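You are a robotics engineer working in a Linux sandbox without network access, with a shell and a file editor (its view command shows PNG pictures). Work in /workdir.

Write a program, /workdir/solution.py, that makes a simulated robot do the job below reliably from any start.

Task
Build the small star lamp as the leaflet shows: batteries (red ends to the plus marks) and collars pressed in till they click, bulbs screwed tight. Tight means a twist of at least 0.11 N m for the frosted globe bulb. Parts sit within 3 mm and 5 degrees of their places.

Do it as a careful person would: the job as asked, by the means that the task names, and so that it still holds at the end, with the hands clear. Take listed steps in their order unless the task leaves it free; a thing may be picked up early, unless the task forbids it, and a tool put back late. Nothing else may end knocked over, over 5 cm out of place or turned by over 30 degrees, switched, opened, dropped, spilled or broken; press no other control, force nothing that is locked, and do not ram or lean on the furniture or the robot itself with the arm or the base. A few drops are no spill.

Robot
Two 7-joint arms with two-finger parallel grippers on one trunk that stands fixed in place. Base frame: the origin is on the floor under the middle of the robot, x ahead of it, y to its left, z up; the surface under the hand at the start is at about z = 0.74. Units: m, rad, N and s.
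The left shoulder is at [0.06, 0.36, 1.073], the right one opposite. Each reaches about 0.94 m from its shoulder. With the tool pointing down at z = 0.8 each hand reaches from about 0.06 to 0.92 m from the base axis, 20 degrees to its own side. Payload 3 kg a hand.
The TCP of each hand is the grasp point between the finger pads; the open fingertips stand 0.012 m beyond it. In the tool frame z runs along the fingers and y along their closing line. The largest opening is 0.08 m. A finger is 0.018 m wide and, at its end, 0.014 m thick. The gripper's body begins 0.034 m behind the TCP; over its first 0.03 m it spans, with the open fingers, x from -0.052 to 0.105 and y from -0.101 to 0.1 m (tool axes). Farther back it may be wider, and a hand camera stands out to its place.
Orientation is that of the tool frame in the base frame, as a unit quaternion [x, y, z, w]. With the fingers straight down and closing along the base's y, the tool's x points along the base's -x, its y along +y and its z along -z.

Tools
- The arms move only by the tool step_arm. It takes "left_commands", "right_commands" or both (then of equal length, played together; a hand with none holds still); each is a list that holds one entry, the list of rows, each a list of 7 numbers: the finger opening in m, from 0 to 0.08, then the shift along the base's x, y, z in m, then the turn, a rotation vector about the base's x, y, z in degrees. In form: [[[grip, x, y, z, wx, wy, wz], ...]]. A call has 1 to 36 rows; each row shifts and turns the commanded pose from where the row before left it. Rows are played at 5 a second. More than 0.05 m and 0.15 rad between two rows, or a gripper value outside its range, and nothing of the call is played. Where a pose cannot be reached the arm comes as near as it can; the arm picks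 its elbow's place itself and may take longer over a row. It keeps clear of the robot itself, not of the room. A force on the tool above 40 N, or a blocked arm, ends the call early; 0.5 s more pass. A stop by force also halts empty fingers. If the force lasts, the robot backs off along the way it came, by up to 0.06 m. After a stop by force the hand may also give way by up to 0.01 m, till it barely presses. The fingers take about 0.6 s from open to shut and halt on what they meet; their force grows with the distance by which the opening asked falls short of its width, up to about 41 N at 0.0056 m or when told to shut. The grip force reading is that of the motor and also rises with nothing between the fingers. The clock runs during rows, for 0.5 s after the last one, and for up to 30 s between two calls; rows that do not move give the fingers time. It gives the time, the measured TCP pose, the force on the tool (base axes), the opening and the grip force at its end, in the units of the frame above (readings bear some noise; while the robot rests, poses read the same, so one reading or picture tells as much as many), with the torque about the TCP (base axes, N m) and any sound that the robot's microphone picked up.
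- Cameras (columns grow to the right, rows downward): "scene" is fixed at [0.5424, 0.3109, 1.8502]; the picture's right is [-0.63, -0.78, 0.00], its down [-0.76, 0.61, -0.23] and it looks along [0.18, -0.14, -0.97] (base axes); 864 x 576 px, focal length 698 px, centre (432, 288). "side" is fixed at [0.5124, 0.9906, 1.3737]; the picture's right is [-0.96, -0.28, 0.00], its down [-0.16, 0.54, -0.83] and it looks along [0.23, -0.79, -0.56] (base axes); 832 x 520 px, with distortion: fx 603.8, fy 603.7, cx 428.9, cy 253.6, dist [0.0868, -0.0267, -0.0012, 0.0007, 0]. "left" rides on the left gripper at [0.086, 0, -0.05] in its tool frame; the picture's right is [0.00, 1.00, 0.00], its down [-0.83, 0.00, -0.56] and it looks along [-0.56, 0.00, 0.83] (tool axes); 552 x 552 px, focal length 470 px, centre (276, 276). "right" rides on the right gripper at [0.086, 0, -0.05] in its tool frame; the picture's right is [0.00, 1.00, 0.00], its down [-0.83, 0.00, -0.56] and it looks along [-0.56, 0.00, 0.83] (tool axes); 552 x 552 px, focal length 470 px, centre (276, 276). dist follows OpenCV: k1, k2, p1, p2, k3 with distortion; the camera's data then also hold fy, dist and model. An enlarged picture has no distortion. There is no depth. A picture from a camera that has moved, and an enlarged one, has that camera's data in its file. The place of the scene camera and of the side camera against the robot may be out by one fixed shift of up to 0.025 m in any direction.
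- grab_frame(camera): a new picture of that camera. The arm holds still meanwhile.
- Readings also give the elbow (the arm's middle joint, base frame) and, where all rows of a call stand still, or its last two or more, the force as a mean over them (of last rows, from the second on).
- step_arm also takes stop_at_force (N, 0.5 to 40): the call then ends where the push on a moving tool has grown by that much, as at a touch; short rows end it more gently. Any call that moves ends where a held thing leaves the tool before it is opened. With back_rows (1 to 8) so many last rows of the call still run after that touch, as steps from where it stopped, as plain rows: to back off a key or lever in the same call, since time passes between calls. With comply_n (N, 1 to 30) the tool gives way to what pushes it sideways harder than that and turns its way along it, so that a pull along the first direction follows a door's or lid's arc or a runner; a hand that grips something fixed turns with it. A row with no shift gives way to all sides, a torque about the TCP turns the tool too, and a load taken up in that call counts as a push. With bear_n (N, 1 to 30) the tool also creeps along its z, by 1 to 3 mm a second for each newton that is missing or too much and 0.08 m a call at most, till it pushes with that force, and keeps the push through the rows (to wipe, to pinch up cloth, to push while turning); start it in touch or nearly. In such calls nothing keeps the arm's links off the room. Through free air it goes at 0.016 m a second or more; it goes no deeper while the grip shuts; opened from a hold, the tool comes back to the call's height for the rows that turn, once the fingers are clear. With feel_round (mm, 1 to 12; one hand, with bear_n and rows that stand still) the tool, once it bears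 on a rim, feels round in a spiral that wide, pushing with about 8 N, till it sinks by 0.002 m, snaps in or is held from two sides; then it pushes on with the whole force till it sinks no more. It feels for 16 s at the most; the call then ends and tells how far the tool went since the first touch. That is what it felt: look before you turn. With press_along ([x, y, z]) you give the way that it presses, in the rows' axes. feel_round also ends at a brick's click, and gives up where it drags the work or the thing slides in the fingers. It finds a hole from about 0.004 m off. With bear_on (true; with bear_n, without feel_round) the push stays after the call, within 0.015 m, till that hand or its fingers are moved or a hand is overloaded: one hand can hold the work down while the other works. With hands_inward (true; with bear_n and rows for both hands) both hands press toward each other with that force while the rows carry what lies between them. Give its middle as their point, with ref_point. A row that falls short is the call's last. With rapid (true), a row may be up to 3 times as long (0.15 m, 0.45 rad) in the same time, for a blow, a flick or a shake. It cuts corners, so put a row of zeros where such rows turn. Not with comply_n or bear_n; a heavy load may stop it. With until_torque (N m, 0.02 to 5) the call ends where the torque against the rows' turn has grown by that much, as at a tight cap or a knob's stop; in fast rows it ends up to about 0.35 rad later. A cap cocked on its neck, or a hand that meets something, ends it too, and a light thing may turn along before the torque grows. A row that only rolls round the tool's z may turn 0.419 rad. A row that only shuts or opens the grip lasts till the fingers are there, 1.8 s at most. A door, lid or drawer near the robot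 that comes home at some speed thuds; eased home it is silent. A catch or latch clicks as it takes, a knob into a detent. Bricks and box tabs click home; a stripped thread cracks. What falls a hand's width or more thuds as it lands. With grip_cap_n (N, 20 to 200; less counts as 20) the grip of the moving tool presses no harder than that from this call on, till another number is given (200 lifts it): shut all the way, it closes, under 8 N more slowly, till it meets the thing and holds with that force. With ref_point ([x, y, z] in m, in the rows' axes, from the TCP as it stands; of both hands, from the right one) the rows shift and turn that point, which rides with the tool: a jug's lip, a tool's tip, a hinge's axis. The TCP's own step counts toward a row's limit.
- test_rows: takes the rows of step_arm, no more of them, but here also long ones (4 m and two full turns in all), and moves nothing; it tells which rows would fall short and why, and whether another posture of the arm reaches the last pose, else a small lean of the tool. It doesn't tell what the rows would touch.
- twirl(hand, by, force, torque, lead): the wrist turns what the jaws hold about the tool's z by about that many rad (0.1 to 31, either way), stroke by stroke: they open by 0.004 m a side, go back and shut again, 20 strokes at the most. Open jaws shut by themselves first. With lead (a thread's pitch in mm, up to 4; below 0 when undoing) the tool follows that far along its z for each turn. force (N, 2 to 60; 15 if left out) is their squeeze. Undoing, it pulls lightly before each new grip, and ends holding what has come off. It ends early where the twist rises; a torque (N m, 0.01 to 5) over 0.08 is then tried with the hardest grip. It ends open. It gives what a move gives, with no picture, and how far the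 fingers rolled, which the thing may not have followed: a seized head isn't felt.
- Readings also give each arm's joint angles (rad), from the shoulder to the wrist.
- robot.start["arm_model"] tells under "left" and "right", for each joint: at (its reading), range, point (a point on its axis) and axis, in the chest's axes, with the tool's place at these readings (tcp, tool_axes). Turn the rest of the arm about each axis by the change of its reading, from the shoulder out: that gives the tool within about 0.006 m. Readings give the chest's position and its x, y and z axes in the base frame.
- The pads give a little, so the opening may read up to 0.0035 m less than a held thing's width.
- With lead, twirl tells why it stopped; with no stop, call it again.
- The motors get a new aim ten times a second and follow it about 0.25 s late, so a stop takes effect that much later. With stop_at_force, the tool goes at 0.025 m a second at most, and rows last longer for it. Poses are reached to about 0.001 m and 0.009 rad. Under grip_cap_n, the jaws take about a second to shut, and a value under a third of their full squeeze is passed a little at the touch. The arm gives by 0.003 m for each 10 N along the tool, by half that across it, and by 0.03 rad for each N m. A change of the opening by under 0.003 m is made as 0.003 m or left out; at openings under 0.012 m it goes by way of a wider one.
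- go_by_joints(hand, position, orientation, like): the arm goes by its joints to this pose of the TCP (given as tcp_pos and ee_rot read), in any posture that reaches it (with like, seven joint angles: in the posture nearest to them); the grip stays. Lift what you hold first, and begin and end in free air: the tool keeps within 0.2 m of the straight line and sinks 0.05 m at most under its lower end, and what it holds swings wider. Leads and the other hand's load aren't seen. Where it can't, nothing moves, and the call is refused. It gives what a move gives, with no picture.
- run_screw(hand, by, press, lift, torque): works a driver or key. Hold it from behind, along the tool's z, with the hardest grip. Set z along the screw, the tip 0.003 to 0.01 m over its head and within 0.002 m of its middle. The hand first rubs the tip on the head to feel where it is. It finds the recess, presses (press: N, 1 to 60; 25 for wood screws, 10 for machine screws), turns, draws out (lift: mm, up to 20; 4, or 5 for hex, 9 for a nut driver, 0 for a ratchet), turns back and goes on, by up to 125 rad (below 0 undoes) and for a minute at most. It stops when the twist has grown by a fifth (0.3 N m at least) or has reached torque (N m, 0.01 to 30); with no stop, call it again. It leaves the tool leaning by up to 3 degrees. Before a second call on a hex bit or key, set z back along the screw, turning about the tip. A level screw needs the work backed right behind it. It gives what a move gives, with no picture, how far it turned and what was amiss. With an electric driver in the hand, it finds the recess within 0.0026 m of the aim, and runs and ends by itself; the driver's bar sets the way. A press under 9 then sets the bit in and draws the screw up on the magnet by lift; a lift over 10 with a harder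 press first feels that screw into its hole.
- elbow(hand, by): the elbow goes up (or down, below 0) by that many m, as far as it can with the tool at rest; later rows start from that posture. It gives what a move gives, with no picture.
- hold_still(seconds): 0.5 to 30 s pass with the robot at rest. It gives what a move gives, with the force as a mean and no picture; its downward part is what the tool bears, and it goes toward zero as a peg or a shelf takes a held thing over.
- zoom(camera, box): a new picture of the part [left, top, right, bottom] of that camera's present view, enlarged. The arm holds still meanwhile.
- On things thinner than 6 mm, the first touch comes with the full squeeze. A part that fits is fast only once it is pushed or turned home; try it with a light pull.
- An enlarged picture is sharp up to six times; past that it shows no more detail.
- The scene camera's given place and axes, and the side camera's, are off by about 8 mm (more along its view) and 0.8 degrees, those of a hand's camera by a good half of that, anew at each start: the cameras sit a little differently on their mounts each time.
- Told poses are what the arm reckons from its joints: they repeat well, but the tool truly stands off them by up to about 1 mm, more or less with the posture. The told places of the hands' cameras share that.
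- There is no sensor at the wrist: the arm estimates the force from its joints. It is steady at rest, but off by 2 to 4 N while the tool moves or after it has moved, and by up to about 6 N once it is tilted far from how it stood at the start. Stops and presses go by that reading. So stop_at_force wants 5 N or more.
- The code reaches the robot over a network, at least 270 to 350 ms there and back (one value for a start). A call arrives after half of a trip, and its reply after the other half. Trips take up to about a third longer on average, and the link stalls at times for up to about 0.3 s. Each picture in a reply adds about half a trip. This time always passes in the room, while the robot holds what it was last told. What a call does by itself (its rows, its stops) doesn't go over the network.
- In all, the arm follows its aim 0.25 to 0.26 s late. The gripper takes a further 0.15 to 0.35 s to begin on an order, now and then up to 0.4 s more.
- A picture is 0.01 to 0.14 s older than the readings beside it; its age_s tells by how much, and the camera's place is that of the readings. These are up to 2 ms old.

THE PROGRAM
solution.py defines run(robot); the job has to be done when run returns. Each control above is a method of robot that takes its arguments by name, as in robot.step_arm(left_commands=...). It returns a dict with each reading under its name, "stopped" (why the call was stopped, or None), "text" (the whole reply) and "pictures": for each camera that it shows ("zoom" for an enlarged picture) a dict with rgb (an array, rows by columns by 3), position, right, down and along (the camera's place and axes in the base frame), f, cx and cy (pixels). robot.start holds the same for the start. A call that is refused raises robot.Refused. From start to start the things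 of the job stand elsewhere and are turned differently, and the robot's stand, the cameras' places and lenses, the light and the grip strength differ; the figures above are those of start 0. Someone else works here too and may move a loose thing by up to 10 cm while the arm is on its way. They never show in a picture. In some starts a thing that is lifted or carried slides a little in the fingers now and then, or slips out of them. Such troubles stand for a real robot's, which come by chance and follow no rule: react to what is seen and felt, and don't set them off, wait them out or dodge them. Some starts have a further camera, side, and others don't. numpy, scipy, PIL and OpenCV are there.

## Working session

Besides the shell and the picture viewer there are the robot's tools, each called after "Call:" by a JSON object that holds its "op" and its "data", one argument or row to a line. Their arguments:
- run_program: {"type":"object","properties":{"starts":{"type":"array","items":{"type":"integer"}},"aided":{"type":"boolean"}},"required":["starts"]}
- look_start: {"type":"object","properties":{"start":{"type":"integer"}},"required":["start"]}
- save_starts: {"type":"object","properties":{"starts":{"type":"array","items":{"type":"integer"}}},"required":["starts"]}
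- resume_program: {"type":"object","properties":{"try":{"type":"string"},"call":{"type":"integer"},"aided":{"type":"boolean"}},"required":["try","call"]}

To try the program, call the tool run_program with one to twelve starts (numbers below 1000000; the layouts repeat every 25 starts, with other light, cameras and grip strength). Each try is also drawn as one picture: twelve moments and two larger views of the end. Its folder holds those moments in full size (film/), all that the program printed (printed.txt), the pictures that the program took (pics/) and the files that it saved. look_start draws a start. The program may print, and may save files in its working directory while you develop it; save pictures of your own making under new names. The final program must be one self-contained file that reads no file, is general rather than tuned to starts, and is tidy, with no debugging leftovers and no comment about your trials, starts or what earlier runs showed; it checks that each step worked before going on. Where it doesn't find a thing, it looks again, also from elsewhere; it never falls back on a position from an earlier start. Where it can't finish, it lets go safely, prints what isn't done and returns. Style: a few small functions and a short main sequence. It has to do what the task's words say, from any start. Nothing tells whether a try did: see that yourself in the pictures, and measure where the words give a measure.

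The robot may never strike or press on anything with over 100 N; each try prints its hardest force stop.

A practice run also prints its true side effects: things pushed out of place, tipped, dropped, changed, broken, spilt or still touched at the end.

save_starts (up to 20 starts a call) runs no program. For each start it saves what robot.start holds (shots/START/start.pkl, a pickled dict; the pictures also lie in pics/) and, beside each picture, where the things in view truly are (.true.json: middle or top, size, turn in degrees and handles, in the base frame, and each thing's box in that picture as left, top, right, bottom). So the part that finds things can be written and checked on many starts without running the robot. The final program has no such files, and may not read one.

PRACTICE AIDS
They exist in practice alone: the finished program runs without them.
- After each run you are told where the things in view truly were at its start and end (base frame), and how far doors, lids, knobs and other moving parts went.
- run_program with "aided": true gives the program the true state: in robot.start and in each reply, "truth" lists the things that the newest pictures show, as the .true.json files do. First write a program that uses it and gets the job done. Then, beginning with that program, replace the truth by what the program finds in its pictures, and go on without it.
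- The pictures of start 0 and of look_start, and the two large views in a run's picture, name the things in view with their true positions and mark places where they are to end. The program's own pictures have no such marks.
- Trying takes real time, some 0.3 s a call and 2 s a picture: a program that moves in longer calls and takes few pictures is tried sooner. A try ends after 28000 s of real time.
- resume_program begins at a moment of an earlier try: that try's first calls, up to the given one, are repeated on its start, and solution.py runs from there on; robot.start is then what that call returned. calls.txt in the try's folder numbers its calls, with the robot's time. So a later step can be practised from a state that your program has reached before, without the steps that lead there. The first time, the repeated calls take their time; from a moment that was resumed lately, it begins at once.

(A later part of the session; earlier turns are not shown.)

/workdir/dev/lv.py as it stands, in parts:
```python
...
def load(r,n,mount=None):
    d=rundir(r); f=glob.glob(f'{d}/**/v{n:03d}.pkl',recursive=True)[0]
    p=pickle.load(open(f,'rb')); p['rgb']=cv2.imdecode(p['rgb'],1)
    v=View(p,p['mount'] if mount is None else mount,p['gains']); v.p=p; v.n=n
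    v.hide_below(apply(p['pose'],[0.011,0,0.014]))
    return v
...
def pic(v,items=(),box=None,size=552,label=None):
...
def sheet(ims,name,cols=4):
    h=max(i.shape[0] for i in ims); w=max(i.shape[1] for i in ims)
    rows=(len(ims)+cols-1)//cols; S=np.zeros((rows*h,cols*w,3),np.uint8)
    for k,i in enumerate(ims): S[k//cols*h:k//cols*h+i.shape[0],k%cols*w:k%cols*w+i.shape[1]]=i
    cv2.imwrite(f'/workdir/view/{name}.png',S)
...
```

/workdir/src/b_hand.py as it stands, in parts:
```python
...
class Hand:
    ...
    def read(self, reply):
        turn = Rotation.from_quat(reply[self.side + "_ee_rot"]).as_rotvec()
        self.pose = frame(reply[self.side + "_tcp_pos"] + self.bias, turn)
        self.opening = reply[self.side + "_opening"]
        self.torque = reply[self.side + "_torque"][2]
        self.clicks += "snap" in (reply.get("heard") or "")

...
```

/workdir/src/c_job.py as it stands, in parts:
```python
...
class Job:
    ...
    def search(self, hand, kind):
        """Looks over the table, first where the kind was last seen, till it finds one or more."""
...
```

```bash
cd /workdir/runs; sed -n '/calibrate/,$p' 025_start7/printed.txt | cut -c1-200 | head -32; echo; echo ==== 8; grep -B8 -A14 '!!!!' 025_start8/printed.txt | cut -c1-220; echo ==== 15;  grep -B6 -A14 '!!!!' 025_start15/printed.txt | cut -c1-220; echo ==== 10;  grep -B6 -A8 'TAKEN' 025_start10/printed.txt | cut -c1-220
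```

```text
[  60.9 c39] == calibrate [] wall 172
[  71.1 c42]   v13 sight pan [[719.3, 151.6, 737.9]]
[  75.2 c44]   v14 sight pan [[715.4, 159.0, 739.0]]
[  79.3 c46]   v15 sight pan [[723.7, 163.9, 739.5]]
[  79.3 c46]   calib res [[-0.7, -0.2, 1.4, 1.2, -0.1, 0.1], [0.4, -0.6, 0.7, 0.3, 0.2, -0.0], [0.3, 0.8, -2.2, 0.6, -0.4, -0.0], [-1.2, -0.6, -0.9, 1.0, 0.8, -0.2]]
[  79.3 c46]   mount right [-5.0 -2.3 -3.5] [0.4 0.3 -0.1] lamp [721.2 157.6 740.0] [0.0 0.0 3.5] truth [0.735, 0.158, 0.762] yaw -87.0 tilt 0
[  79.3 c46] == lay_face [] wall 202
[  82.6 c48]   v16 lamp [721.4 158.7 738.6] [0.0 0.0 3.5] q 0.99
[  86.2 c50]   v17 sight face []
[  87.8 c52]   v18 sight face []
[  90.0 c54]   v19 sight face []
[  93.6 c55]      l [] [0.6957, -0.0723, 1.0074] f [0.0, 1.4, 1.0] tq -0.08 op 0.017   ['left hand out of reach, approached as far as the arm can: row 5 (row 5: the arm would meet the other arm; short
[  94.6 c56]      l [] [0.6963, -0.0729, 1.0075] f [0.1, 1.4, 1.6] tq 0.08 op 0.017   ['left hand out of reach, approached as far as the arm can: row 1 (row 1: the arm would meet the other arm; short 
[  95.6 c57]      l [] [0.6963, -0.0729, 1.0076] f [0.1, 1.4, 1.5] tq 0.08 op 0.017   ['left hand out of reach, approached as far as the arm can: row 1 (row 1: the arm would meet the other arm; short 
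[  95.6 c57] !!!! setback the left hand can't reach [ 0.647 -0.156  1.007]
lay_face: the left hand can't reach [ 0.647 -0.156  1.007]
[ 101.2 c60]   v20 lamp [721.6 158.4 738.6] [0.0 0.0 3.5] q 0.99
[ 104.7 c62]   v21 sight face []
[ 106.3 c64]   v22 sight face []
[ 109.3 c66]   v23 sight face []
[ 111.8 c67]      l [] [0.6963, -0.0723, 1.0084] f [-1.2, 1.6, 0.8] tq 0.03 op 0.017   ['left hand out of reach, approached as far as the arm can: row 5 (row 5: the arm would meet the other arm; short
[ 112.8 c68]      l [] [0.6965, -0.072, 1.0083] f [-0.9, 1.4, 0.8] tq 0.02 op 0.017   ['left hand out of reach, approached as far as the arm can: row 1 (row 1: the arm would meet the other arm; short 
[ 113.8 c69]      l [] [0.6965, -0.072, 1.0084] f [-0.9, 1.3, 0.9] tq 0.02 op 0.017   ['left hand out of reach, approached as far as the arm can: row 1 (row 1: the arm would meet the other arm; short 
[ 113.8 c69] !!!! setback the left hand can't reach [ 0.647 -0.156  1.007]
lay_face: the left hand can't reach [ 0.647 -0.156  1.007]
[ 119.4 c72]   v24 lamp [721.7 158.6 738.5] [0.0 0.0 3.5] q 0.99
[ 123.7 c74]   v25 sight face []
[ 126.0 c76]   v26 sight face []
[ 128.3 c78]   v27 sight face []
[ 130.7 c79]      l [] [0.6953, -0.0715, 1.0072] f [-0.4, 0.7, 1.3] tq 0.0 op 0.017   ['left hand out of reach, approached as far as the arm can: row 5 (row 5: the arm would meet the other arm; short 
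[ 131.7 c80]      l [] [0.6964, -0.0711, 1.0074] f [0.3, 1.6, 1.1] tq 0.28 op 0.017   ['left hand out of reach, approached as far as the arm can: row 1 (row 1: the arm would meet the other arm; short 
[ 132.7 c81]      l [] [0.6964, -0.0711, 1.0075] f [0.4, 1.6, 1.0] tq 0.28 op 0.017   ['left hand out of reach, approached as far as the arm can: row 1 (row 1: the arm would meet the other arm; short 

==== 8
[  80.5 c46]   calib res [[-0.7, -0.0, 2.0, 0.4, -0.6, 0.1], [0.3, -0.6, 0.4, -0.1, 0.4, -0.1], [0.4, 0.7, -2.5, 0.5, -0.9, -0.0], [0.0, 0.3, -0.5, 1.5, -1.0, -0.7]]
[  80.5 c46]   mount right [0.2 1.1 -1.9] [0.6 -0.4 -0.3] lamp [708.6 131.2 740.0] [0.0 0.0 0.5] truth [0.721, 0.132, 0.762] yaw -89.0 tilt 0
[  80.5 c46] == lay_face [] wall 209
[  83.3 c48]   v16 lamp [709.6 132.4 738.0] [0.0 0.0 0.5] q 0.98
[  85.7 c50]   v17 sight face [[754.3, 491.2, 740.1]]
[  88.1 c52]   v18 sight face [[754.0, 491.2, 740.1]]
[  95.5 c57]   v19 grasp held [-0.6 0.0 19.3] [-0.6 179.8 0.2] bias [ 0.  -0.2  1.1] op 0.0234 true-est [11.3, 0.2, 13.0] yaw -90 tilt 0
[  97.6 c58]      l [] [0.7485, 0.4526, 0.8358] f [-0.4, 3.3, -0.9] tq 0.06 op 0.0 the held thing left the tool; the commanded pose is now the measured one  
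[  97.6 c58] !!!! setback the left hand was stopped on its way
lay_face: the left hand was stopped on its way
[ 104.8 c63]   v20 lamp [709.4 132.2 738.1] [0.0 0.0 0.5] q 0.98
[ 108.0 c65]   v21 sight face [[753.9, 489.3, 739.9]]
[ 110.2 c67]   v22 sight face [[753.8, 489.7, 740.1]]
[ 117.9 c72]   v23 grasp held [-0.2 0.0 19.8] [-0.2 -179.8 -0.4] bias [ 0.  -0.3  1. ] op 0.0234 true-est [11.7, 0.6, 13.0] yaw -90 tilt 0
[ 121.7 c74]   v24 hold change [-0.0 -0.1 0.9] [0.0 -0.0 -0.0] op 0.0234 q 0.47  true-est [12.0, 0.2, 12.6] yaw -90 tilt 0
[ 121.7 c75]   v25 lamp [709.4 132.0 738.3] [0.0 0.0 0.5] q 0.95
[ 124.0 c77]   v26 hold change [0.0 0.3 0.9] [0.0 0.0 0.1] op 0.0234 q 0.48  true-est [11.9, 0.3, 12.9] yaw -90 tilt 0
[ 126.8 c78]      l [12] [0.7086, 0.1325, 0.7917] f [-0.5, 0.3, -0.7] tq 0.09 op 0.023 STOP  
[ 129.7 c79]      l [8, 4, [0, 0, -1]] [0.7076, 0.1326, 0.7852] f [1.7, -1.0, -0.1] tq 0.06 op 0.023 it sank and bears again, or is held from two sides; the commanded pose is now the measured one  
[ 129.7 c79]   set down off [-1.1 -2.0 -0.6] [-1.2 0.2 -0.0]
[ 133.3 c81] == fit_collar [3] wall 319
[ 141.8 c84]   v27 sight collar [[745.0, -141.4, 747.0], [725.1, -79.7, 747.0], [639.1, -150.6, 747.0], [759.1, -226.3, 747.0]]
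[ 144.4 c86]   v28 sight collar [[724.4, -80.8, 747.0], [744.3, -142.8, 747.0]]
==== 15
[  81.4 c46]   calib res [[-0.0, 0.4, 1.4, -0.0, 0.2, 0.0], [-0.8, -0.4, 0.1, -0.5, 0.8, 0.2], [0.9, 0.0, -1.7, -0.9, -0.1, -0.2], [-1.3, 0.2, -2.1, -0.6, 1.1, 0.1]]
[  81.4 c46]   mount right [-5.3 0.7 -8.2] [-0.3 0.4 0.0] lamp [755.3 122.1 740.0] [0.0 0.0 3.8] truth [0.77, 0.125, 0.762] yaw -86.0 tilt 0
[  81.4 c46] == lay_face [] wall 190
[  84.7 c48]   v16 lamp [756.1 122.7 738.3] [0.0 0.0 3.8] q 0.99
[  88.0 c50]   v17 sight face [[800.4, 417.6, 739.9]]
[  91.1 c52]   v18 sight face [[800.4, 417.8, 739.8]]
[  98.4 c56] !!!! setback the fingers missed the face
lay_face: the fingers missed the face
[ 105.9 c61]   v19 lamp [756.0 122.7 738.2] [0.0 0.0 3.8] q 0.99
[ 108.6 c63]   v20 sight face [[785.9, 468.1, 740.1]]
[ 111.0 c65]   v21 sight face [[785.9, 468.2, 739.8]]
[ 118.2 c70]   v22 grasp held [0.4 0.0 19.2] [0.1 -179.9 0.2] bias [-0.7 -0.1  1.2] op 0.023 true-est [12.2, 0.7, 13.0] yaw -90 tilt 0
[ 121.7 c72]   v23 hold change [0.0 -0.1 0.8] [-0.0 0.0 0.0] op 0.023 q 0.53  true-est [11.2, 0.8, 12.7] yaw -90 tilt 0
[ 121.7 c73]   v24 lamp [756.0 122.7 738.2] [0.0 0.0 3.8] q 0.97
[ 123.9 c75]   v25 hold change [0.0 0.2 0.8] [-0.0 -0.0 0.1] op 0.023 q 0.45  true-est [11.8, 0.5, 13.2] yaw -90 tilt 0
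[ 126.8 c76]      l [12] [0.7567, 0.1221, 0.7852] f [1.4, 0.8, 4.7] tq -0.04 op 0.023   
[ 126.8 c76]   set down off [-0.4 -0.3 -1.2] [0.2 0.1 -0.3]
[ 130.0 c78] == fit_collar [3] wall 282
[ 138.8 c81]   v26 sight collar [[706.3, -139.7, 747.0], [730.6, -72.2, 747.0], [647.8, -257.7, 747.0], [719.6, -194.6, 747.0], [583.6, -151.4, 747.0]]
[ 141.8 c83]   v27 sight collar [[729.7, -73.1, 747.0]]
[ 141.8 c83]   v27 close [729.7 -73.1 747.0] [0.0 0.0 0.0] q 0.87 truth [0.732, -0.071, 0.747] yaw -71.0 tilt 0
==== 10
[  82.2 c48]   v16 lamp [710.6 132.6 739.0] [0.0 0.0 -3.1] q 0.98
[  84.6 c50]   v17 sight face [[762.5, 466.5, 740.0]]
[  87.3 c52]   v18 sight face [[761.9, 466.4, 740.3]]
[  94.7 c57]   v19 grasp held [-0.0 0.0 19.6] [-0.3 179.8 0.1] bias [-0.2  0.2  0.9] op 0.0231 true-est [12.5, -0.4, 13.0] yaw -90 tilt 0
[  98.2 c59]   v20 hold change [0.0 -0.2 -2.2] [-0.0 -0.0 -1.1] op 0.0231 q 0.56  true-est [12.5, -0.0, 9.2] yaw -92 tilt 0
[  98.2 c60]   v21 lamp [711.0 132.8 738.7] [0.0 0.0 -3.2] q 0.94
[ 100.4 c62]   v22 hold change [0.0 0.3 -2.4] [0.0 -0.0 -0.9] op 0.0231 q 0.62 TAKEN true-est [11.8, -0.3, 12.5] yaw -91 tilt 1
[ 103.4 c63]      l [12] [0.7114, 0.1332, 0.7887] f [-4.0, 2.7, 6.7] tq 0.2 op 0.0231   
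[ 103.4 c63]   set down off [-0.3 0.7 0.6] [-0.2 0.2 0.0]
[ 106.7 c65] == fit_collar [3] wall 234
[ 115.9 c68]   v23 sight collar []
[ 119.6 c70]   v24 sight collar [[703.8, -46.3, 747.0], [719.9, -100.6, 747.0]]
[ 123.2 c72]   v25 sight collar [[704.8, -46.0, 747.0], [720.0, -101.9, 747.0]]
[ 123.2 c72]   v25 close [704.8 -46.0 747.0] [0.0 0.0 0.0] q 0.77 truth [0.706, -0.045, 0.747] yaw -89.0 tilt 0
[ 129.0 c76]   v26 grasp held [-2.9 0.0 9.7] [-0.4 164.1 0.1] bias [-0.5 -1.  -0.1] op 0.0298 true-est [-1.5, -0.9, -0.0] yaw 65 tilt 0
```

```bash
cd /workdir/dev; python3 lv.py /workdir/runs/025_start7 330 4 12 13 14 15 16 17 18 19
```

```text
(no output)
```

View /workdir/view/v.png

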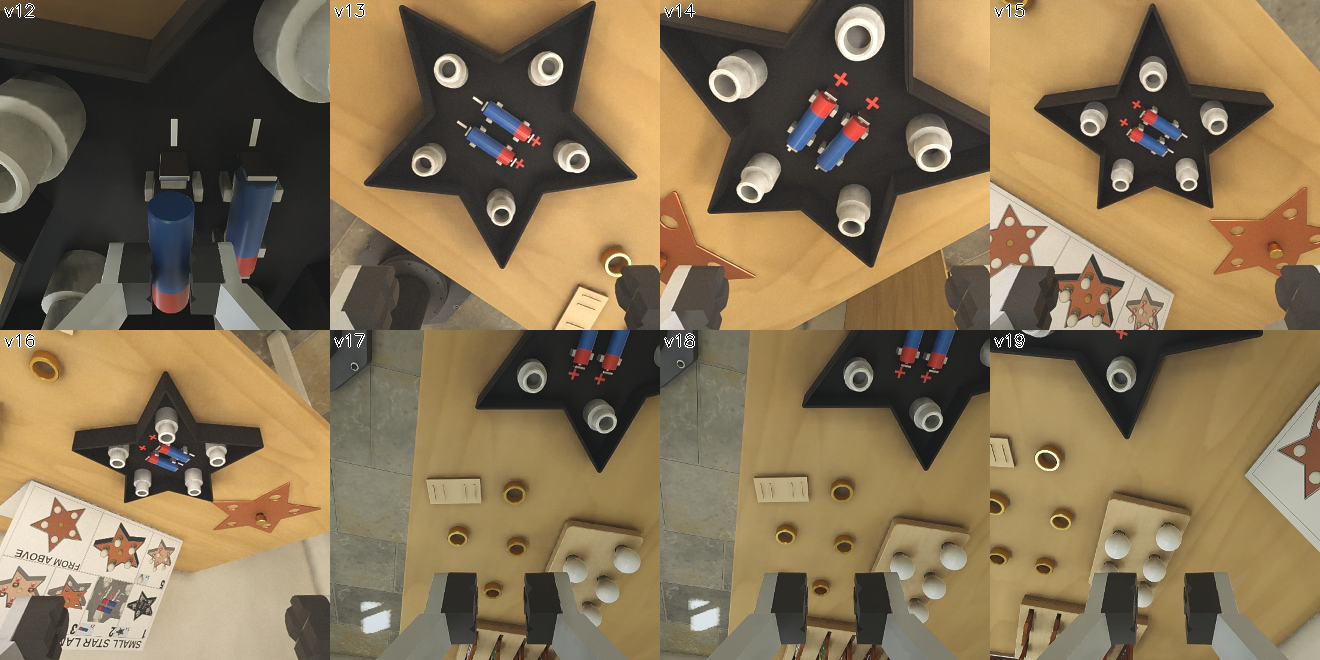

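```bash
cd /workdir/runs; for s in 5 9 12; do echo ==== $s; grep -m1 -B34 '!!!! setback the bulb' 025_start$s/printed.txt | cut -c1-170 | grep -v 'twist 8' | tail -12;  grep -m1 -A12 '!!!! setback the bulb' 025_start$s/printed.txt | cut -c1-170; done
```

```text
==== 5
[ 372.1 c234] == tighten_bulb [0] wall 932
[ 375.4 c236]   v72 lamp [661.4 149.3 740.0] [0.0 0.0 5.0] q 0.88
[ 375.4 c236]   v72 bulb 0 height 77.25 off [-0.  -0.4 77.2] q 0.99 truth [0.735, 0.155, 0.806] yaw -52.0 tilt 0
[ 382.8 c239]     twist 295 tq 0.03 before [735.3 155.3 817.2] [0.0 0.0 0.0] q 0.99
[ 392.9 c243]     twist 295 tq -0.09 before [735.3 155.3 817.2] [0.0 0.0 0.0] q 0.99
[ 404.7 c247]     twist 295 tq -0.07 before [735.3 155.3 817.2] [0.0 0.0 0.0] q 0.99
[ 414.2 c251]      l [0.3] [0.7347, 0.1561, 0.8072] f [-1.3, -2.9, 0.4] tq 0.03 op 0.0327 the torque grew by the amount asked; the commanded pose is now the measured one 
[ 414.2 c251]     twist 185 tq 0.03 before [735.3 155.3 817.2] [0.0 0.0 0.0] q 0.99
[ 434.9 c276]     snug [662.5 152.1 737.5] [0.0 0.0 2.5] q 0.97
[ 438.4 c279]   v86 lamp [662.2 146.0 730.4] [0.0 0.0 2.3] q 0.58
[ 438.4 c279]   v86 bulb 0 height None off [-2.1  4.9 69.1] q 0.85 truth [0.734, 0.153, 0.797] yaw -55.0 tilt 0
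[ 438.4 c279] !!!! setback the bulb is not tight yet
[ 438.4 c279] !!!! setback the bulb is not tight yet
tighten_bulb: the bulb is not tight yet
[ 445.0 c281]   v87 lamp [659.9 150.9 740.0] [0.0 0.0 2.1] q 0.84
[ 445.0 c281]   v87 bulb 0 height 69.06 off [ 0.  -0.6 69.1] q 0.97 truth [0.734, 0.153, 0.797] yaw -55.0 tilt 0
[ 450.6 c285]     twist 8 tq 0.72 before [662.5 152.2 737.4] [0.0 0.0 2.4] q 0.99
[ 450.6 c286]     snug [662.2 153.4 737.4] [0.0 0.0 0.9] q 0.99
[ 454.2 c289]   v90 lamp [659.8 151.8 740.0] [0.0 0.0 0.6] q 0.90
[ 454.2 c289]   v90 bulb 0 height 69.11 off [-0.1 -0.5 69.1] q 0.94 truth [0.734, 0.152, 0.797] yaw -57.0 tilt 0
[ 454.2 c289] == tighten_bulb [1] wall 1252
[ 456.1 c291]   v91 lamp [659.9 151.4 740.1] [0.0 0.0 0.6] q 1.00
[ 456.1 c291]   v91 bulb 1 height 77.36 off [-0.  -0.4 77.4] q 0.99 truth [0.682, 0.222, 0.806] yaw -46.0 tilt 0
[ 463.8 c294]     twist 295 tq -0.04 before [682.1 221.7 817.4] [0.0 0.0 0.0] q 0.99
[ 473.6 c298]     twist 295 tq 0.07 before [682.1 221.7 817.4] [0.0 0.0 0.0] q 0.99
==== 9
[ 369.1 c235]   v72 lamp [661.6 144.5 737.7] [0.0 0.0 5.7] q 1.00
[ 369.1 c235] == tighten_bulb [0] wall 904
[ 372.6 c237]   v73 lamp [661.6 143.3 740.1] [0.0 0.0 5.3] q 0.92
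[ 372.6 c237]   v73 bulb 0 height 77.37 off [ 0.  -0.5 77.4] q 0.99 truth [0.736, 0.15, 0.806] yaw -61.0 tilt 0
[ 379.7 c240]     twist 295 tq -0.02 before [735.5 149.6 817.4] [0.0 0.0 0.0] q 0.99
[ 389.9 c244]     twist 295 tq 0.13 before [735.5 149.6 817.4] [0.0 0.0 0.0] q 0.99
[ 400.1 c248]     twist 295 tq 0.11 before [735.5 149.6 817.4] [0.0 0.0 0.0] q 0.99
[ 409.5 c252]     twist 185 tq -0.11 before [735.5 149.6 817.4] [0.0 0.0 0.0] q 0.99
[ 412.9 c257]     snug [660.3 149.9 738.0] [0.0 0.0 1.7] q 0.97
[ 416.5 c260]   v77 lamp [663.5 143.9 731.5] [0.0 0.0 1.4] q 0.52
[ 416.5 c260]   v77 bulb 0 height None off [-2.2  4.5 69.2] q 0.74 truth [0.735, 0.15, 0.797] yaw -65.0 tilt 0
[ 416.5 c260] !!!! setback the bulb is not tight yet
[ 416.5 c260] !!!! setback the bulb is not tight yet
tighten_bulb: the bulb is not tight yet
[ 423.2 c262]   v78 lamp [660.6 148.5 740.0] [0.0 0.0 1.1] q 0.89
[ 423.2 c262]   v78 bulb 0 height 69.08 off [ 0.1 -0.6 69.1] q 0.97 truth [0.735, 0.15, 0.797] yaw -65.0 tilt 0
[ 428.2 c266]     twist 8 tq 0.59 before [660.2 150.0 738.0] [0.0 0.0 1.6] q 0.98
[ 428.2 c267]     snug [659.2 158.1 737.9] [0.0 0.0 -4.9] q 0.95
[ 431.7 c270]   v81 lamp [659.8 156.8 739.9] [0.0 0.0 -5.5] q 0.97
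[ 431.7 c270]   v81 bulb 0 height 69.31 off [-0.1 -0.8 69.3] q 0.89 truth [0.734, 0.15, 0.797] yaw -71.0 tilt 0
[ 431.7 c270] == tighten_bulb [1] wall 1097
[ 433.7 c272]   v82 lamp [659.8 156.2 740.1] [0.0 0.0 -5.4] q 1.00
[ 433.7 c272]   v82 bulb 1 height 77.35 off [-0.1 -0.5 77.4] q 0.99 truth [0.69, 0.224, 0.806] yaw -69.0 tilt 0
[ 440.8 c275]     twist 295 tq -0.05 before [689.2 223.8 817.4] [0.0 0.0 0.0] q 0.99
[ 451.8 c279]     twist 295 tq 0.05 before [689.2 223.8 817.4] [0.0 0.0 0.0] q 0.99
==== 12
[ 380.8 c234]   v71 lamp [664.1 143.9 738.3] [0.0 0.0 5.6] q 1.00
[ 380.8 c234] == tighten_bulb [0] wall 884
[ 384.4 c236]   v72 lamp [662.3 142.6 740.2] [0.0 0.0 5.5] q 0.90
[ 384.4 c236]   v72 bulb 0 height 77.68 off [-0.1 -0.8 77.7] q 0.99 truth [0.735, 0.15, 0.806] yaw -75.0 tilt 0
[ 391.0 c239]     twist 295 tq -0.17 before [736.0 148.9 817.7] [0.0 0.0 0.0] q 0.99
[ 402.7 c243]     twist 295 tq 0.02 before [736.0 148.9 817.7] [0.0 0.0 0.0] q 0.99
[ 413.5 c247]      l [0.3] [0.7359, 0.1495, 0.8091] f [1.6, 0.2, -1.0] tq 0.18 op 0.0328 the torque grew by the amount asked; the commanded pose is now the measured one  
[ 413.5 c247]     twist 295 tq 0.18 before [736.0 148.9 817.7] [0.0 0.0 0.0] q 0.99
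[ 459.8 c291]     snug [665.0 143.5 738.2] [0.0 0.0 5.4] q 0.98
[ 463.3 c294]   v94 lamp [662.6 142.2 740.1] [0.0 0.0 5.3] q 0.97
[ 463.3 c294]   v94 bulb 0 height 70.58 off [-0.4 -0.6 70.6] q 0.94 truth [0.736, 0.15, 0.798] yaw 88.0 tilt 0
[ 463.3 c294] !!!! setback the bulb is not tight yet
[ 463.3 c294] !!!! setback the bulb is not tight yet
tighten_bulb: the bulb is not tight yet
[ 465.5 c296]   v95 lamp [662.5 142.7 740.2] [0.0 0.0 5.3] q 0.90
[ 465.5 c296]   v95 bulb 0 height 70.67 off [-0.1 -0.8 70.7] q 0.96 truth [0.736, 0.15, 0.798] yaw 88.0 tilt 0
[ 471.8 c299]     twist 135 tq 0.03 before [736.3 148.8 810.7] [0.0 0.0 0.0] q 0.96
[ 473.6 c301]     twist 8 tq 0.19 before [665.1 144.0 738.2] [0.0 0.0 5.6] q 0.94
[ 475.5 c303]     twist 8 tq 0.15 before [665.2 143.7 738.3] [0.0 0.0 5.5] q 0.99
[ 477.3 c305]     twist 8 tq 0.45 before [665.3 143.9 738.1] [0.0 0.0 5.5] q 1.00
[ 479.1 c307]     twist 8 tq 0.46 before [665.3 143.9 738.2] [0.0 0.0 5.5] q 1.00
[ 480.9 c309]     twist 8 tq 0.30 before [665.5 144.6 738.2] [0.0 0.0 4.9] q 1.00
[ 480.9 c310]     snug [665.3 153.3 738.3] [0.0 0.0 -1.8] q 0.96
[ 484.6 c313]   v102 lamp [662.9 152.1 739.8] [0.0 0.0 -2.0] q 0.80
[ 484.6 c313]   v102 bulb 0 height 68.74 off [-0.   0.4 68.7] q 0.76 truth [0.737, 0.15, 0.797] yaw -82.0 tilt 0
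```

```bash
cd /workdir/runs; python3 - <<'E'
import re,glob
for d in sorted(glob.glob('025_start*'))+sorted(glob.glob('023_start*'))+['024_start3']:
    L=open(d+'/printed.txt').read().split('\n')
    out=[];cur=None
    for l in L:
        if '== tighten_bulb' in l or 'tighten_bulb:' in l:
            cur=[];out.append(cur)
        elif cur is not None:
            m=re.search(r'twist (\d+) tq (\S+)',l)
            if m:
                a=int(m[1]); cur.append((a,float(m[2])))
            elif '[0.3]' in l: cur.append(('STOP',0))
            elif 'height' in l: cur.append(('h'+l.split('height ')[1].split(' ')[0],0))
    print(d)
    for c in out:
        s=[];n=0;last=[]
        for a,t in c:
            if a==8: n+=1; last.append(t)
            else:
                if n: s.append(f'8x{n}{last[-4:]}'); n=0; last=[]
                s.append(str(a))
        print('   ',' '.join(s))
E
```

```text
025_start10
    h77.58 295 STOP 295 8x20[-0.02, 0.11, 0.11, -0.01] h73.13
    h72.74 STOP 295 8x20[-0.04, 0.0, -0.11, -0.07] h69.23
    h69.42 8x7[0.14, 0.26, 0.32, 0.76] h68.95
    h77.62 295 295 STOP 295 8x20[0.02, 0.01, 0.27, 0.26] h69.99
    h70.12 65 8x8[0.0, 0.37, 0.24, 0.55] h69.02
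    h77.3 295 295 295 185 8x2[0.35, 0.62] h68.76
    h77.56 295 295 295 185 8x1[0.56] h68.76
    h77.52 STOP 295 8x20[0.13, -0.12, 0.04, 0.18] h76.04
    h76.3 295 295 295 STOP 185 8x3[0.33, 0.37, 0.6] h69.06
025_start11
    h77.7 295 295 295 185 8x2[0.29, 0.93] h69.39
    h77.95 295 295 295 185 8x2[0.26, 1.09] h69.59
    h77.87 295 295 295 STOP 185 8x3[0.31, 0.31, 0.51] h69.37
    h77.97 295 295 295 185 8x2[0.48, 0.35] h69.19
    h78.08 295 295 295 STOP 185 8x2[0.41, 0.74] h69.26
025_start12
    h77.68 295 295 STOP 295 8x20[0.14, 0.04, 0.21, 0.11] h70.58
    h70.67 135 8x5[0.15, 0.45, 0.46, 0.3] h68.74
    h77.92 295 STOP 295 8x20[0.25, 0.12, 0.14, 0.32] h73.41
    h73.59 295 212 8x9[0.15, 0.12, 0.4, 0.35] h69.31
    h77.61 295 295 295 STOP 185 8x2[0.03, 0.64] h68.96
    h77.67 295 295 295 185 8x2[0.1, 0.77] h68.96
    h77.74 295 295 295 185 8x2[0.21, 0.83] h68.76
025_start13
    h76.96 295 295 295 185 8x2[0.09, 0.73] h69.06
    h76.89 295 295 295 185 8x2[0.16, 0.58] h69.02
    h77.03 295 295 295 185 8x2[0.12, 0.39] h69.05
    h77.03 295 295 295 185 8x2[0.23, 0.55] h69.1
    h77.06 295 295 295 185 8x2[0.1, 0.61] h69.01
025_start14
    h77.8 295 295 295 185 8x2[0.34, 0.66] h69.19
    h77.68 295 295 295 185 8x8[0.18, 0.2, 0.5, 0.79] h69.39
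    h77.64 295 295 295 185 8x2[0.34, 0.9] h69.41
    h77.45 295 295 295 STOP 185 8x6[0.25, 0.29, 0.41, 0.69] h69.45
    h77.72 295 295 295 185 8x2[0.25, 0.62] h69.24
025_start15
    h77.31 295 295 295 185 8x2[0.26, 0.59] h69.22
    h77.57 295 295 295 185 8x2[0.21, 0.51] h68.98
    h77.33 295 295 295 STOP 185 8x2[0.3, 0.62] h69.14
    h77.3 295 295 295 185 8x2[0.2, 0.61] h69.21
    h77.55 295 295 295 185 8x2[0.17, 0.28] h69.37
025_start4
    h77.81 295 295 295 185 8x2[0.26, 0.54] h69.6
    h77.96 295 295 295 185 8x2[0.23, 0.31] h69.42
    h77.78 295 295 295 185 8x2[0.16, 0.28] h69.15
    h78.07 295 295 295 185 8x2[0.24, 0.63] h69.3
    h78.26 295 295 295 185 8x2[0.29, 0.67] h69.39
025_start5
    h77.25 295 295 295 STOP 185 8x12[0.12, 0.24, 0.47, 0.65] hNone
    h69.06 8x1[0.72] h69.11
    h77.36 295 295 295 185 8x2[0.01, 0.65] h69.17
    h77.18 295 295 295 185 8x2[0.14, 0.32] h69.4
    h77.15 295 295 295 185 8x2[0.33, 0.77] h68.77
    h77.45 295 295 295 185 8x2[0.25, 0.72] h69.49
025_start6
    h77.61 295 295 295 185 8x2[0.33, 0.7] h69.59
    h77.6 295 295 295 185 8x2[0.2, 0.58] h69.48
    h77.61 295 295 295 STOP 185 8x2[0.19, 0.4] h69.43
    h77.83 295 295 295 STOP 185 8x2[0.23, 0.81] h69.33
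    h77.93 295 295 295 185 8x2[0.19, 0.65] h69.69
025_start7
025_start8
    h77.02 295 295 295 185 8x2[0.17, 0.52] h68.87
    h77.1 295 295 295 185 8x2[0.23, 0.5] h69.06
    h77.42 295 295 295 STOP 185 8x2[0.28, 0.61] h68.52
    h77.1 295 295 295 185 8x2[0.25, 0.57] h69.05
    h77.21 295 295 295 185 8x2[0.23, 0.64] h69.17
025_start9
    h77.37 295 295 295 185 8x2[0.28, 0.14] hNone
    h69.08 8x1[0.59] h69.31
    h77.35 295 295 295 185 8x2[0.11, 0.63] h69.4
    h77.33 295 295 295 STOP 185 8x2[0.41, 0.6] h69.61
    h77.42 295 295 295 185 8x2[0.35, 0.55] h69.21
    h77.48 295 295 295 STOP 185 8x14[0.19, 0.16, 0.23, 0.51] h69.48
023_start1
    h78.31 STOP STOP STOP STOP STOP STOP STOP STOP STOP STOP STOP STOP STOP STOP STOP STOP STOP STOP STOP STOP STOP STOP STOP h78.08
    h78.05 STOP STOP STOP STOP STOP STOP STOP STOP STOP STOP STOP STOP STOP STOP STOP STOP STOP STOP STOP STOP STOP STOP h70.71
    h69.68 STOP STOP STOP STOP STOP STOP STOP STOP STOP STOP STOP STOP STOP hNone
    
    
023_start2
    h77.65 STOP STOP STOP STOP STOP STOP STOP STOP STOP STOP STOP STOP STOP STOP STOP hNone
    
    
    
    
    
023_start3
    h77.0 STOP STOP STOP STOP STOP STOP STOP STOP STOP STOP STOP STOP STOP STOP STOP STOP hNone
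    
    
    
    
    
024_start3
```

```bash
nproc; cd /workdir/runs; python3 - <<'E'
import re,glob,numpy as np
for d in sorted(glob.glob('025_start*')):
    L=open(d+'/printed.txt').read().split('\n')
    out=[];step=''
    for l in L:
        m=re.search(r'== (\w+)',l)
        if m: step=m[1]
        m=re.search(r'true-est \[(.*?)\] yaw (\S+) tilt (\S+)',l)
        if m:
            v=np.array(eval(m[1]))
            if 'grasp held' in l: out.append([step[4:7],v,[],[]])
            elif out: out[-1][2].append(v); out[-1][3].append(m[3])
    s=[]
    for st,v0,vs,tl in out:
        if vs: 
            dd=np.array(vs)-v0; k=np.abs(dd).max(1).argmax()
            s.append(f"{st}:{np.abs(dd).max():.1f}/{max(map(int,tl))}")
    print(d[4:],' '.join(s))
print()
for d in sorted(glob.glob('025_start*')):
    L=open(d+'/printed.txt').read().split('\n')
    s=[];step=''
    for l in L:
        m=re.search(r'== (\w+)',l)
        if m: step=m[1]
        if 'snap' in l or 'click' in l:
            m=re.search(r'[lr] \[(\d+)',l); f=re.search(r' f \[(.*?)\]',l)
            s.append(step[4:7]+(m[1] if m else '-'))
    print(d[4:],' '.join(s))
E
grep -h -E 'snap|click|thud' 025_start8/printed.txt | cut -c1-220 | head -5
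```

```text
2
start10 bat:0.9/5 bat:0.9/9 fac:3.8/1 col:0.4/0 col:0.8/0 col:0.6/0 col:0.6/0 col:0.8/0 d_b:1.1/1 d_b:1.0/0 d_b:0.9/0 d_b:0.5/0 d_b:0.6/0
start11 bat:0.5/5 bat:0.5/9 fac:0.7/0 col:0.7/0 col:0.8/0 col:0.9/0 col:1.3/0 col:0.7/0 d_b:1.0/3 d_b:0.5/0 d_b:0.9/0 d_b:1.0/0 d_b:0.7/0
start12 bat:0.7/5 bat:0.6/9 fac:0.9/0 col:0.9/0 col:0.9/0 col:0.8/0 col:1.2/0 col:1.0/0 d_b:1.4/1 d_b:1.1/1 d_b:0.6/0 d_b:1.1/0 d_b:1.1/0
start13 bat:0.9/6 bat:2.1/11 fac:1.0/0 col:0.8/0 col:0.9/0 col:0.9/0 col:0.9/0 col:0.7/0 d_b:0.8/0 d_b:0.5/2 d_b:0.7/1 d_b:1.2/0 d_b:0.8/0
start14 bat:0.4/9 bat:0.8/9 fac:0.6/0 col:0.7/0 col:1.0/0 col:0.6/0 col:1.9/17 col:1.1/0 d_b:0.7/1 d_b:1.1/0 d_b:1.4/0 d_b:0.9/1 d_b:0.7/0
start15 bat:1.1/6 bat:1.1/8 fac:1.0/0 col:0.7/0 col:1.2/0 col:0.5/0 col:1.5/0 col:1.0/0 d_b:0.7/1 d_b:0.4/1 d_b:0.6/0 d_b:1.2/0 d_b:0.8/0
start4 bat:0.5/6 bat:0.9/8 fac:0.8/0 col:0.7/0 col:0.6/0 col:1.2/0 col:0.8/0 col:0.9/0 d_b:1.1/0 d_b:0.7/0 d_b:0.7/0 d_b:1.1/0 d_b:0.7/0
start5 bat:0.5/7 bat:0.7/11 fac:1.2/0 col:0.3/0 col:7.0/2 col:0.6/0 col:0.6/0 col:0.5/0 d_b:0.4/0 d_b:0.9/0 d_b:0.7/1 d_b:0.7/1 d_b:0.6/0
start6 bat:0.6/5 bat:0.6/8 fac:0.8/0 col:1.1/0 col:0.9/0 col:1.2/0 col:0.8/0 col:0.7/0 d_b:0.7/0 d_b:0.8/0 d_b:0.9/1 d_b:1.0/1 d_b:0.8/0
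start7 bat:1.0/11 bat:1.1/12
start8 bat:1.5/11 bat:0.8/8 fac:0.4/0 col:1.0/0 col:0.8/0 col:0.8/0 col:0.6/0 col:0.4/0 d_b:0.7/0 d_b:0.8/0 d_b:0.8/0 d_b:0.5/0 d_b:0.7/0
start9 bat:0.7/5 bat:0.7/9 fac:1.0/0 col:0.6/0 col:0.8/0 col:0.7/0 col:1.5/0 col:1.2/0 d_b:0.8/1 d_b:1.1/0 d_b:1.2/0 d_b:0.7/0 d_b:0.7/0

start10 bat22 bat22 col30 col30 col30 col30 col30
start11 bat22 bat22 col30 col30 col30 col30 col30
start12 bat22 bat22 col30 col30 col30 col30 col30
start13 bat22 bat22 col30 col30 col30 col30 col30
start14 bat22 bat22 col30 col30 col30 col30 col30
start15 bat22 bat22 col30 col30 col30 col30 col30
start4 bat22 bat22 col30 col30 col30 col30 col30
start5 bat22 bat22 col30 col30 col30 col30 col30
start6 bat22 bat22 col30 col30 col30 col30 col30
start7 bat22 bat22
start8 bat22 bat22 col30 col30 col30 col30 col30
start9 bat22 bat22 col30 col30 col30 col30 col30
[  34.4 c21]      l [22] [0.7211, 0.132, 0.7661] f [-0.5, 0.9, 4.5] tq 0.09 op 0.013 STOP snap 
[  56.7 c36]      l [22] [0.6924, 0.132, 0.7645] f [3.0, 0.6, 0.2] tq 0.05 op 0.013 STOP snap 
[ 162.7 c99]      r [30] [0.6504, 0.0903, 0.7986] f [-1.8, -0.5, 1.7] tq 0.01 op 0.0245 STOP snap 
[ 185.3 c115]      r [30] [0.7338, 0.0632, 0.7984] f [-0.3, 1.1, 2.9] tq -0.03 op 0.0245 STOP snap 
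[ 209.3 c131]      r [30] [0.6496, 0.1769, 0.7986] f [-1.0, 0.3, 0.8] tq -0.12 op 0.0245 STOP snap 
```

View /workdir/runs/025_start10/film.png

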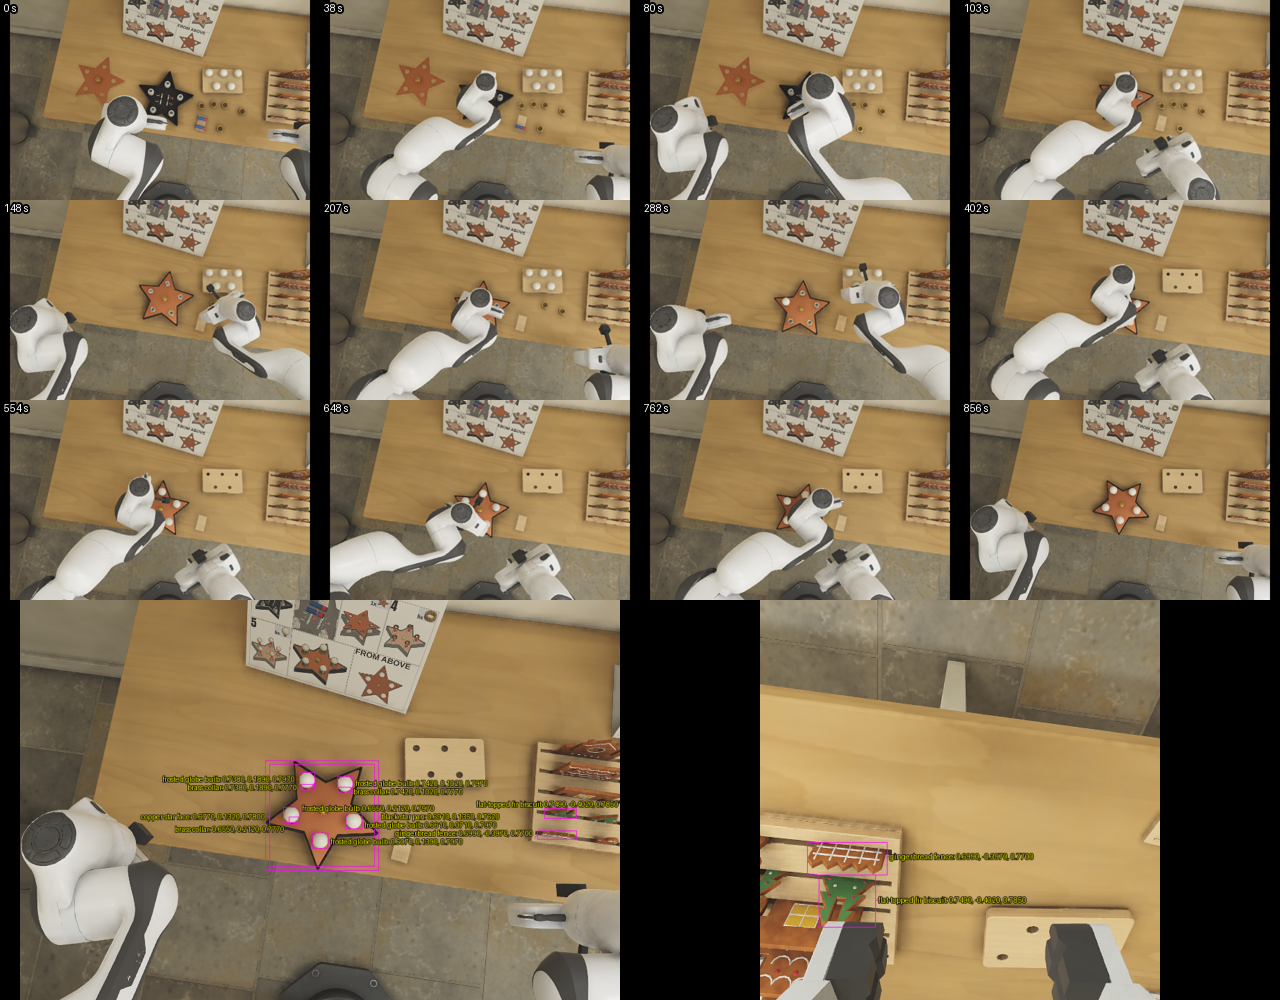

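```bash
cd /workdir/runs; grep -A22 -m2 '== fit_collar' 025_start5/printed.txt | tail -19 | cut -c1-200; echo; grep -B9 -A14 '239.3 c140.*8, 4' 025_start14/printed.txt | cut -c1-200
```

```text
[ 148.7 c92]   v30 hold change [0.0 0.1 -4.3] [-0.0 0.0 -0.0] op 0.029 q 0.51  true-est [1.3, 0.6, -6.7] yaw 105 tilt 2
[ 148.7 c92]   v30 lamp [735.4 163.2 740.8] [0.0 0.0 0.5] q 0.92
[ 150.6 c94]   v31 hold change [0.0 -0.0 -4.3] [0.0 -0.0 0.0] op 0.029 q 0.56  true-est [1.0, 0.3, -7.0] yaw 105 tilt 2
[ 153.0 c95]      r [12] [0.7596, 0.0923, 0.7953] f [-2.9, -0.4, 7.8] tq -0.01 op 0.029   
[ 158.9 c96]      r [8, 4, [0, 0, -1]] [0.7574, 0.092, 0.795] f [0.9, 1.2, 2.1] tq -0.07 op 0.029 it sank and bears again, or is held from two sides; the commanded pose is now the measured one  
[ 158.9 c96]   set down off [1.6 -0.6 7.9] [-0.7 0.5 0.2]
[ 165.2 c100]      r [30] [0.7597, 0.0931, 0.7993] f [1.7, 0.4, 1.7] tq 0.07 op 0.0238 STOP snap 
[ 166.6 c101] == fit_collar [2] wall 422
[ 169.2 c103]   v32 sight collar [[708.3, -128.1, 747.0]]
[ 169.2 c103]   v32 close [708.3 -128.1 747.0] [0.0 0.0 0.0] q 0.71 truth [0.708, -0.129, 0.747] yaw -86.0 tilt 0
[ 174.3 c107]   v33 grasp held [-3.3 0.0 10.0] [0.1 161.1 -0.4] bias [-0.1  0.7  0.1] op 0.029 true-est [0.2, 0.3, -0.0] yaw 74 tilt 0
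[ 177.8 c109]   v34 hold change [-0.0 -0.0 1.3] [0.0 -0.0 0.0] op 0.029 q 0.58  true-est [0.1, 0.1, -0.2] yaw 74 tilt 0
[ 177.8 c109]   v34 lamp [734.3 163.3 740.3] [0.0 0.0 0.0] q 0.90
[ 180.1 c111]   v35 hold change [0.0 -0.1 1.4] [-0.0 -0.0 0.0] op 0.029 q 0.70  true-est [0.5, -0.3, -0.6] yaw 74 tilt 0
[ 183.1 c112]      r [12] [0.6743, 0.206, 0.7911] f [1.3, -0.4, 2.1] tq 0.15 op 0.029   
[ 183.1 c112]   set down off [-0.0 -0.3 3.5] [-0.3 0.1 -0.1]
[ 189.5 c116]      r [30] [0.6752, 0.2073, 0.7993] f [2.8, -1.0, 6.4] tq 0.17 op 0.0241 STOP snap 
[ 190.9 c117] == fit_collar [0] wall 488
[ 197.5 c120]   v36 lamp [733.5 163.8 740.1] [0.0 0.0 -0.2] q 1.00

[ 213.7 c127]      r [30] [0.6027, 0.1893, 0.7991] f [-1.7, 0.3, 2.6] tq -0.02 op 0.0239 STOP snap 
[ 215.1 c128] == fit_collar [0] wall 498
[ 218.4 c130]   v37 sight collar [[729.8, -198.1, 747.0], [671.6, -197.9, 747.0]]
[ 218.4 c130]   v37 close [671.6 -197.9 747.0] [0.0 0.0 0.0] q 0.65 truth [0.673, -0.199, 0.747] yaw -60.0 tilt 0
[ 225.5 c134]   v38 grasp held [-4.1 0.0 10.0] [-0.3 154.7 0.4] bias [-1.1  0.4 -0.2] op 0.0296 true-est [-1.4, 0.4, 0.0] yaw 125 tilt 0
[ 229.1 c136]   v39 hold change [-0.0 -0.2 1.2] [-0.0 0.0 0.0] op 0.0296 q 0.61  true-est [-0.3, 0.7, -0.4] yaw 126 tilt 0
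[ 229.1 c136]   v39 lamp [661.6 149.7 740.7] [0.0 0.0 4.6] q 0.90
[ 231.0 c138]   v40 hold change [0.0 -0.1 1.0] [-0.0 -0.0 0.0] op 0.0296 q 0.73  true-est [-0.9, 1.2, -0.2] yaw 126 tilt 0
[ 233.6 c139]      r [12] [0.7376, 0.1558, 0.7972] f [4.5, -0.7, 0.3] tq 0.23 op 0.0296 STOP  
[ 239.3 c140]      r [8, 4, [0, 0, -1]] [0.7372, 0.1541, 0.7968] f [1.6, -1.3, 1.7] tq 0.04 op 0.0293 it sank and bears again, or is held from two sides; the commanded pose is now the measured one  
[ 241.8 c143]   v41 hold change [-0.0 0.6 3.5] [-0.0 0.0 -0.0] op 0.0293 q 0.33  true-est [0.5, 1.0, 1.3] yaw 131 tilt 17
[ 241.8 c143]   v41 lamp [660.0 147.5 740.4] [0.0 0.0 4.5] q 0.90
[ 243.5 c145]   v42 hold change [0.0 0.5 3.5] [-0.0 -0.0 -0.0] op 0.0293 q 0.34  true-est [-0.2, 0.6, 1.2] yaw 131 tilt 17
[ 245.9 c146]      r [12] [0.736, 0.1534, 0.7962] f [2.2, 0.7, 4.2] tq 0.08 op 0.0293   
[ 252.2 c147]      r [8, 4, [0, 0, -1]] [0.7331, 0.1495, 0.7934] f [0.3, -0.2, 0.4] tq -0.02 op 0.0293 it sank and bears again, or is held from two sides; the commanded pose is now the measured one  
[ 252.2 c147]   set down off [2.9 1.3 5.6] [-0.1 0.7 0.7]
[ 258.6 c151]      r [30] [0.7347, 0.1499, 0.7999] f [0.1, -0.3, 4.4] tq 0.04 op 0.0243 STOP snap 
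[ 260.1 c152] == fit_collar [1] wall 663
[ 263.2 c154]   v43 sight collar [[729.6, -197.9, 747.0]]
[ 263.2 c154]   v43 close [729.6 -197.9 747.0] [0.0 0.0 0.0] q 0.75 truth [0.731, -0.199, 0.747] yaw -110.0 tilt 0
[ 270.2 c158]   v44 grasp held [-4.4 0.0 9.3] [-0.2 156.0 -0.2] bias [-1.3  0.4  0. ] op 0.0296 true-est [-0.4, 0.2, -0.0] yaw 66 tilt 0
[ 274.1 c160]   v45 hold change [0.0 -0.5 1.7] [0.0 -0.0 -0.0] op 0.0296 q 0.61  true-est [-0.4, 0.8, 0.1] yaw 67 tilt 0
[ 274.1 c160]   v45 lamp [657.6 145.6 740.0] [0.0 0.0 3.5] q 0.90
[ 275.8 c162]   v46 hold change [-0.0 -0.2 1.7] [0.0 0.0 0.0] op 0.0296 q 0.53  true-est [-0.3, 1.3, -0.0] yaw 67 tilt 0
```

```bash
cd /workdir/runs; python3 - <<'E'
import re,glob,numpy as np
for d in sorted(glob.glob('025_start*')):
    L=open(d+'/printed.txt').read().split('\n')
    step='';s=[];hc=None;fr=''
    for l in L:
        m=re.search(r'== (\w+)',l)
        if m: step=m[1]; fr=''
        if step!='fit_collar': continue
        m=re.search(r'hold change \[(.*?)\].*q (\S+)',l)
        if m: hc=m[1].split()[1:]
        if '[8, 4' in l: fr+='*'
        m=re.search(r'set down off \[(.*?)\]',l)
        if m: s.append(f"{fr}[{m[1]}|{' '.join(hc)}]")
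    print(d[4:],' '.join(s))
E
```

```text
start10 [0.2 0.6 4.7|-0.3 1.0] [1.3 0.5 4.9|-0.1 0.5] [-0.1 0.5 3.5|-0.2 1.4] [-0.1 0.1 4.3|-0.1 0.5] [-0.1 0.3 5.1|-0.2 2.0]
start11 [0.1 -0.2 5.2|0.4 1.3] [0.2 0.5 4.3|-0.1 1.8] [0.8 -0.0 4.1|-0.1 1.1] [0.1 0.9 3.1|0.0 1.3] [-0.3 -0.1 4.6|0.3 1.8]
start12 *[0.4 -0.2 1.2|-0.2 1.0] [-0.4 0.1 5.0|-0.2 1.1] [-0.0 -0.2 4.3|-0.4 1.1] [0.5 0.2 4.3|-0.2 1.6] [0.3 0.3 3.5|-0.3 1.4]
start13 [0.4 -0.2 6.6|-0.3 1.2] [0.2 0.3 4.2|-0.2 0.7] [-0.1 0.6 4.0|-0.1 1.3] [-0.2 0.2 5.7|0.1 0.6] [-0.3 -0.8 3.9|-0.1 1.4]
start14 *[0.8 0.1 3.2|-0.1 0.2] [0.5 0.6 5.0|-0.3 0.7] [0.2 0.7 4.5|-0.2 1.2] **[2.9 1.3 5.6|0.5 3.5] [0.0 0.1 4.5|-0.2 1.7]
start15 [0.7 -0.1 3.7|0.4 0.5] *[0.5 0.2 1.0|0.3 0.8] [0.4 -0.6 4.2|0.2 1.3] [-0.1 -0.3 5.1|0.2 1.8] [-0.1 0.0 4.3|0.2 1.9]
start4 [0.4 0.1 4.7|-0.4 0.7] *[-0.4 0.4 1.3|-0.3 1.0] [-0.1 0.4 4.7|-0.4 0.8] [-0.4 0.4 4.2|-0.2 1.1] [0.1 0.4 5.3|-0.2 1.1]
start5 [0.1 0.3 4.1|-0.1 0.9] *[1.6 -0.6 7.9|-0.0 -4.3] [-0.0 -0.3 3.5|-0.1 1.4] [-0.0 0.5 5.3|0.1 1.0] [0.2 0.5 4.7|-0.1 1.7]
start6 [-0.1 0.0 4.8|-0.1 1.5] [0.4 0.0 3.9|-0.1 0.9] [-0.7 0.4 4.4|-0.0 1.0] [0.2 0.1 5.0|-0.2 -2.1] [-0.1 0.2 5.7|1.6 -1.0]
start7 
start8 [0.5 -0.0 4.5|-0.2 0.9] [0.1 0.2 4.1|0.0 1.1] [-0.0 -0.2 4.8|-0.1 1.0] [3.7 -2.1 1.5|0.0 0.9] [1.4 0.3 2.8|-0.2 2.4]
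start9 [-0.1 0.7 4.5|0.3 1.0] [0.9 0.1 4.3|0.2 1.8] [0.4 0.4 4.9|-0.1 1.5] [0.3 -0.4 5.2|0.2 0.9] [0.2 -0.3 4.6|0.2 1.1]
```

```bash
cd /workdir/dev; python3 - <<'E'
from lv import *
ims=[]
for r,ns in (('025_start5',(29,31)),('025_start14',(38,40,42)),('025_start10',(19,22))):
    for n in ns:
        v=load('/workdir/runs/'+r,n); ld=v.p['load']
        ims.append(pic(v,box=(76,152,476,552),size=330,label=f'{r[4:]} v{n}'))
import re
L=open('/workdir/runs/025_start10/printed.txt').read()
ns=[int(x) for x in re.findall(r'v(\d+) hold change',L)]
for n in (ns[1],ns[-1]-2,ns[-1]): ims.append(pic(load('/workdir/runs/025_start10',n),box=(76,152,476,552),size=330))
sheet(ims,'v',5)
E
```

```text
(no output)
```

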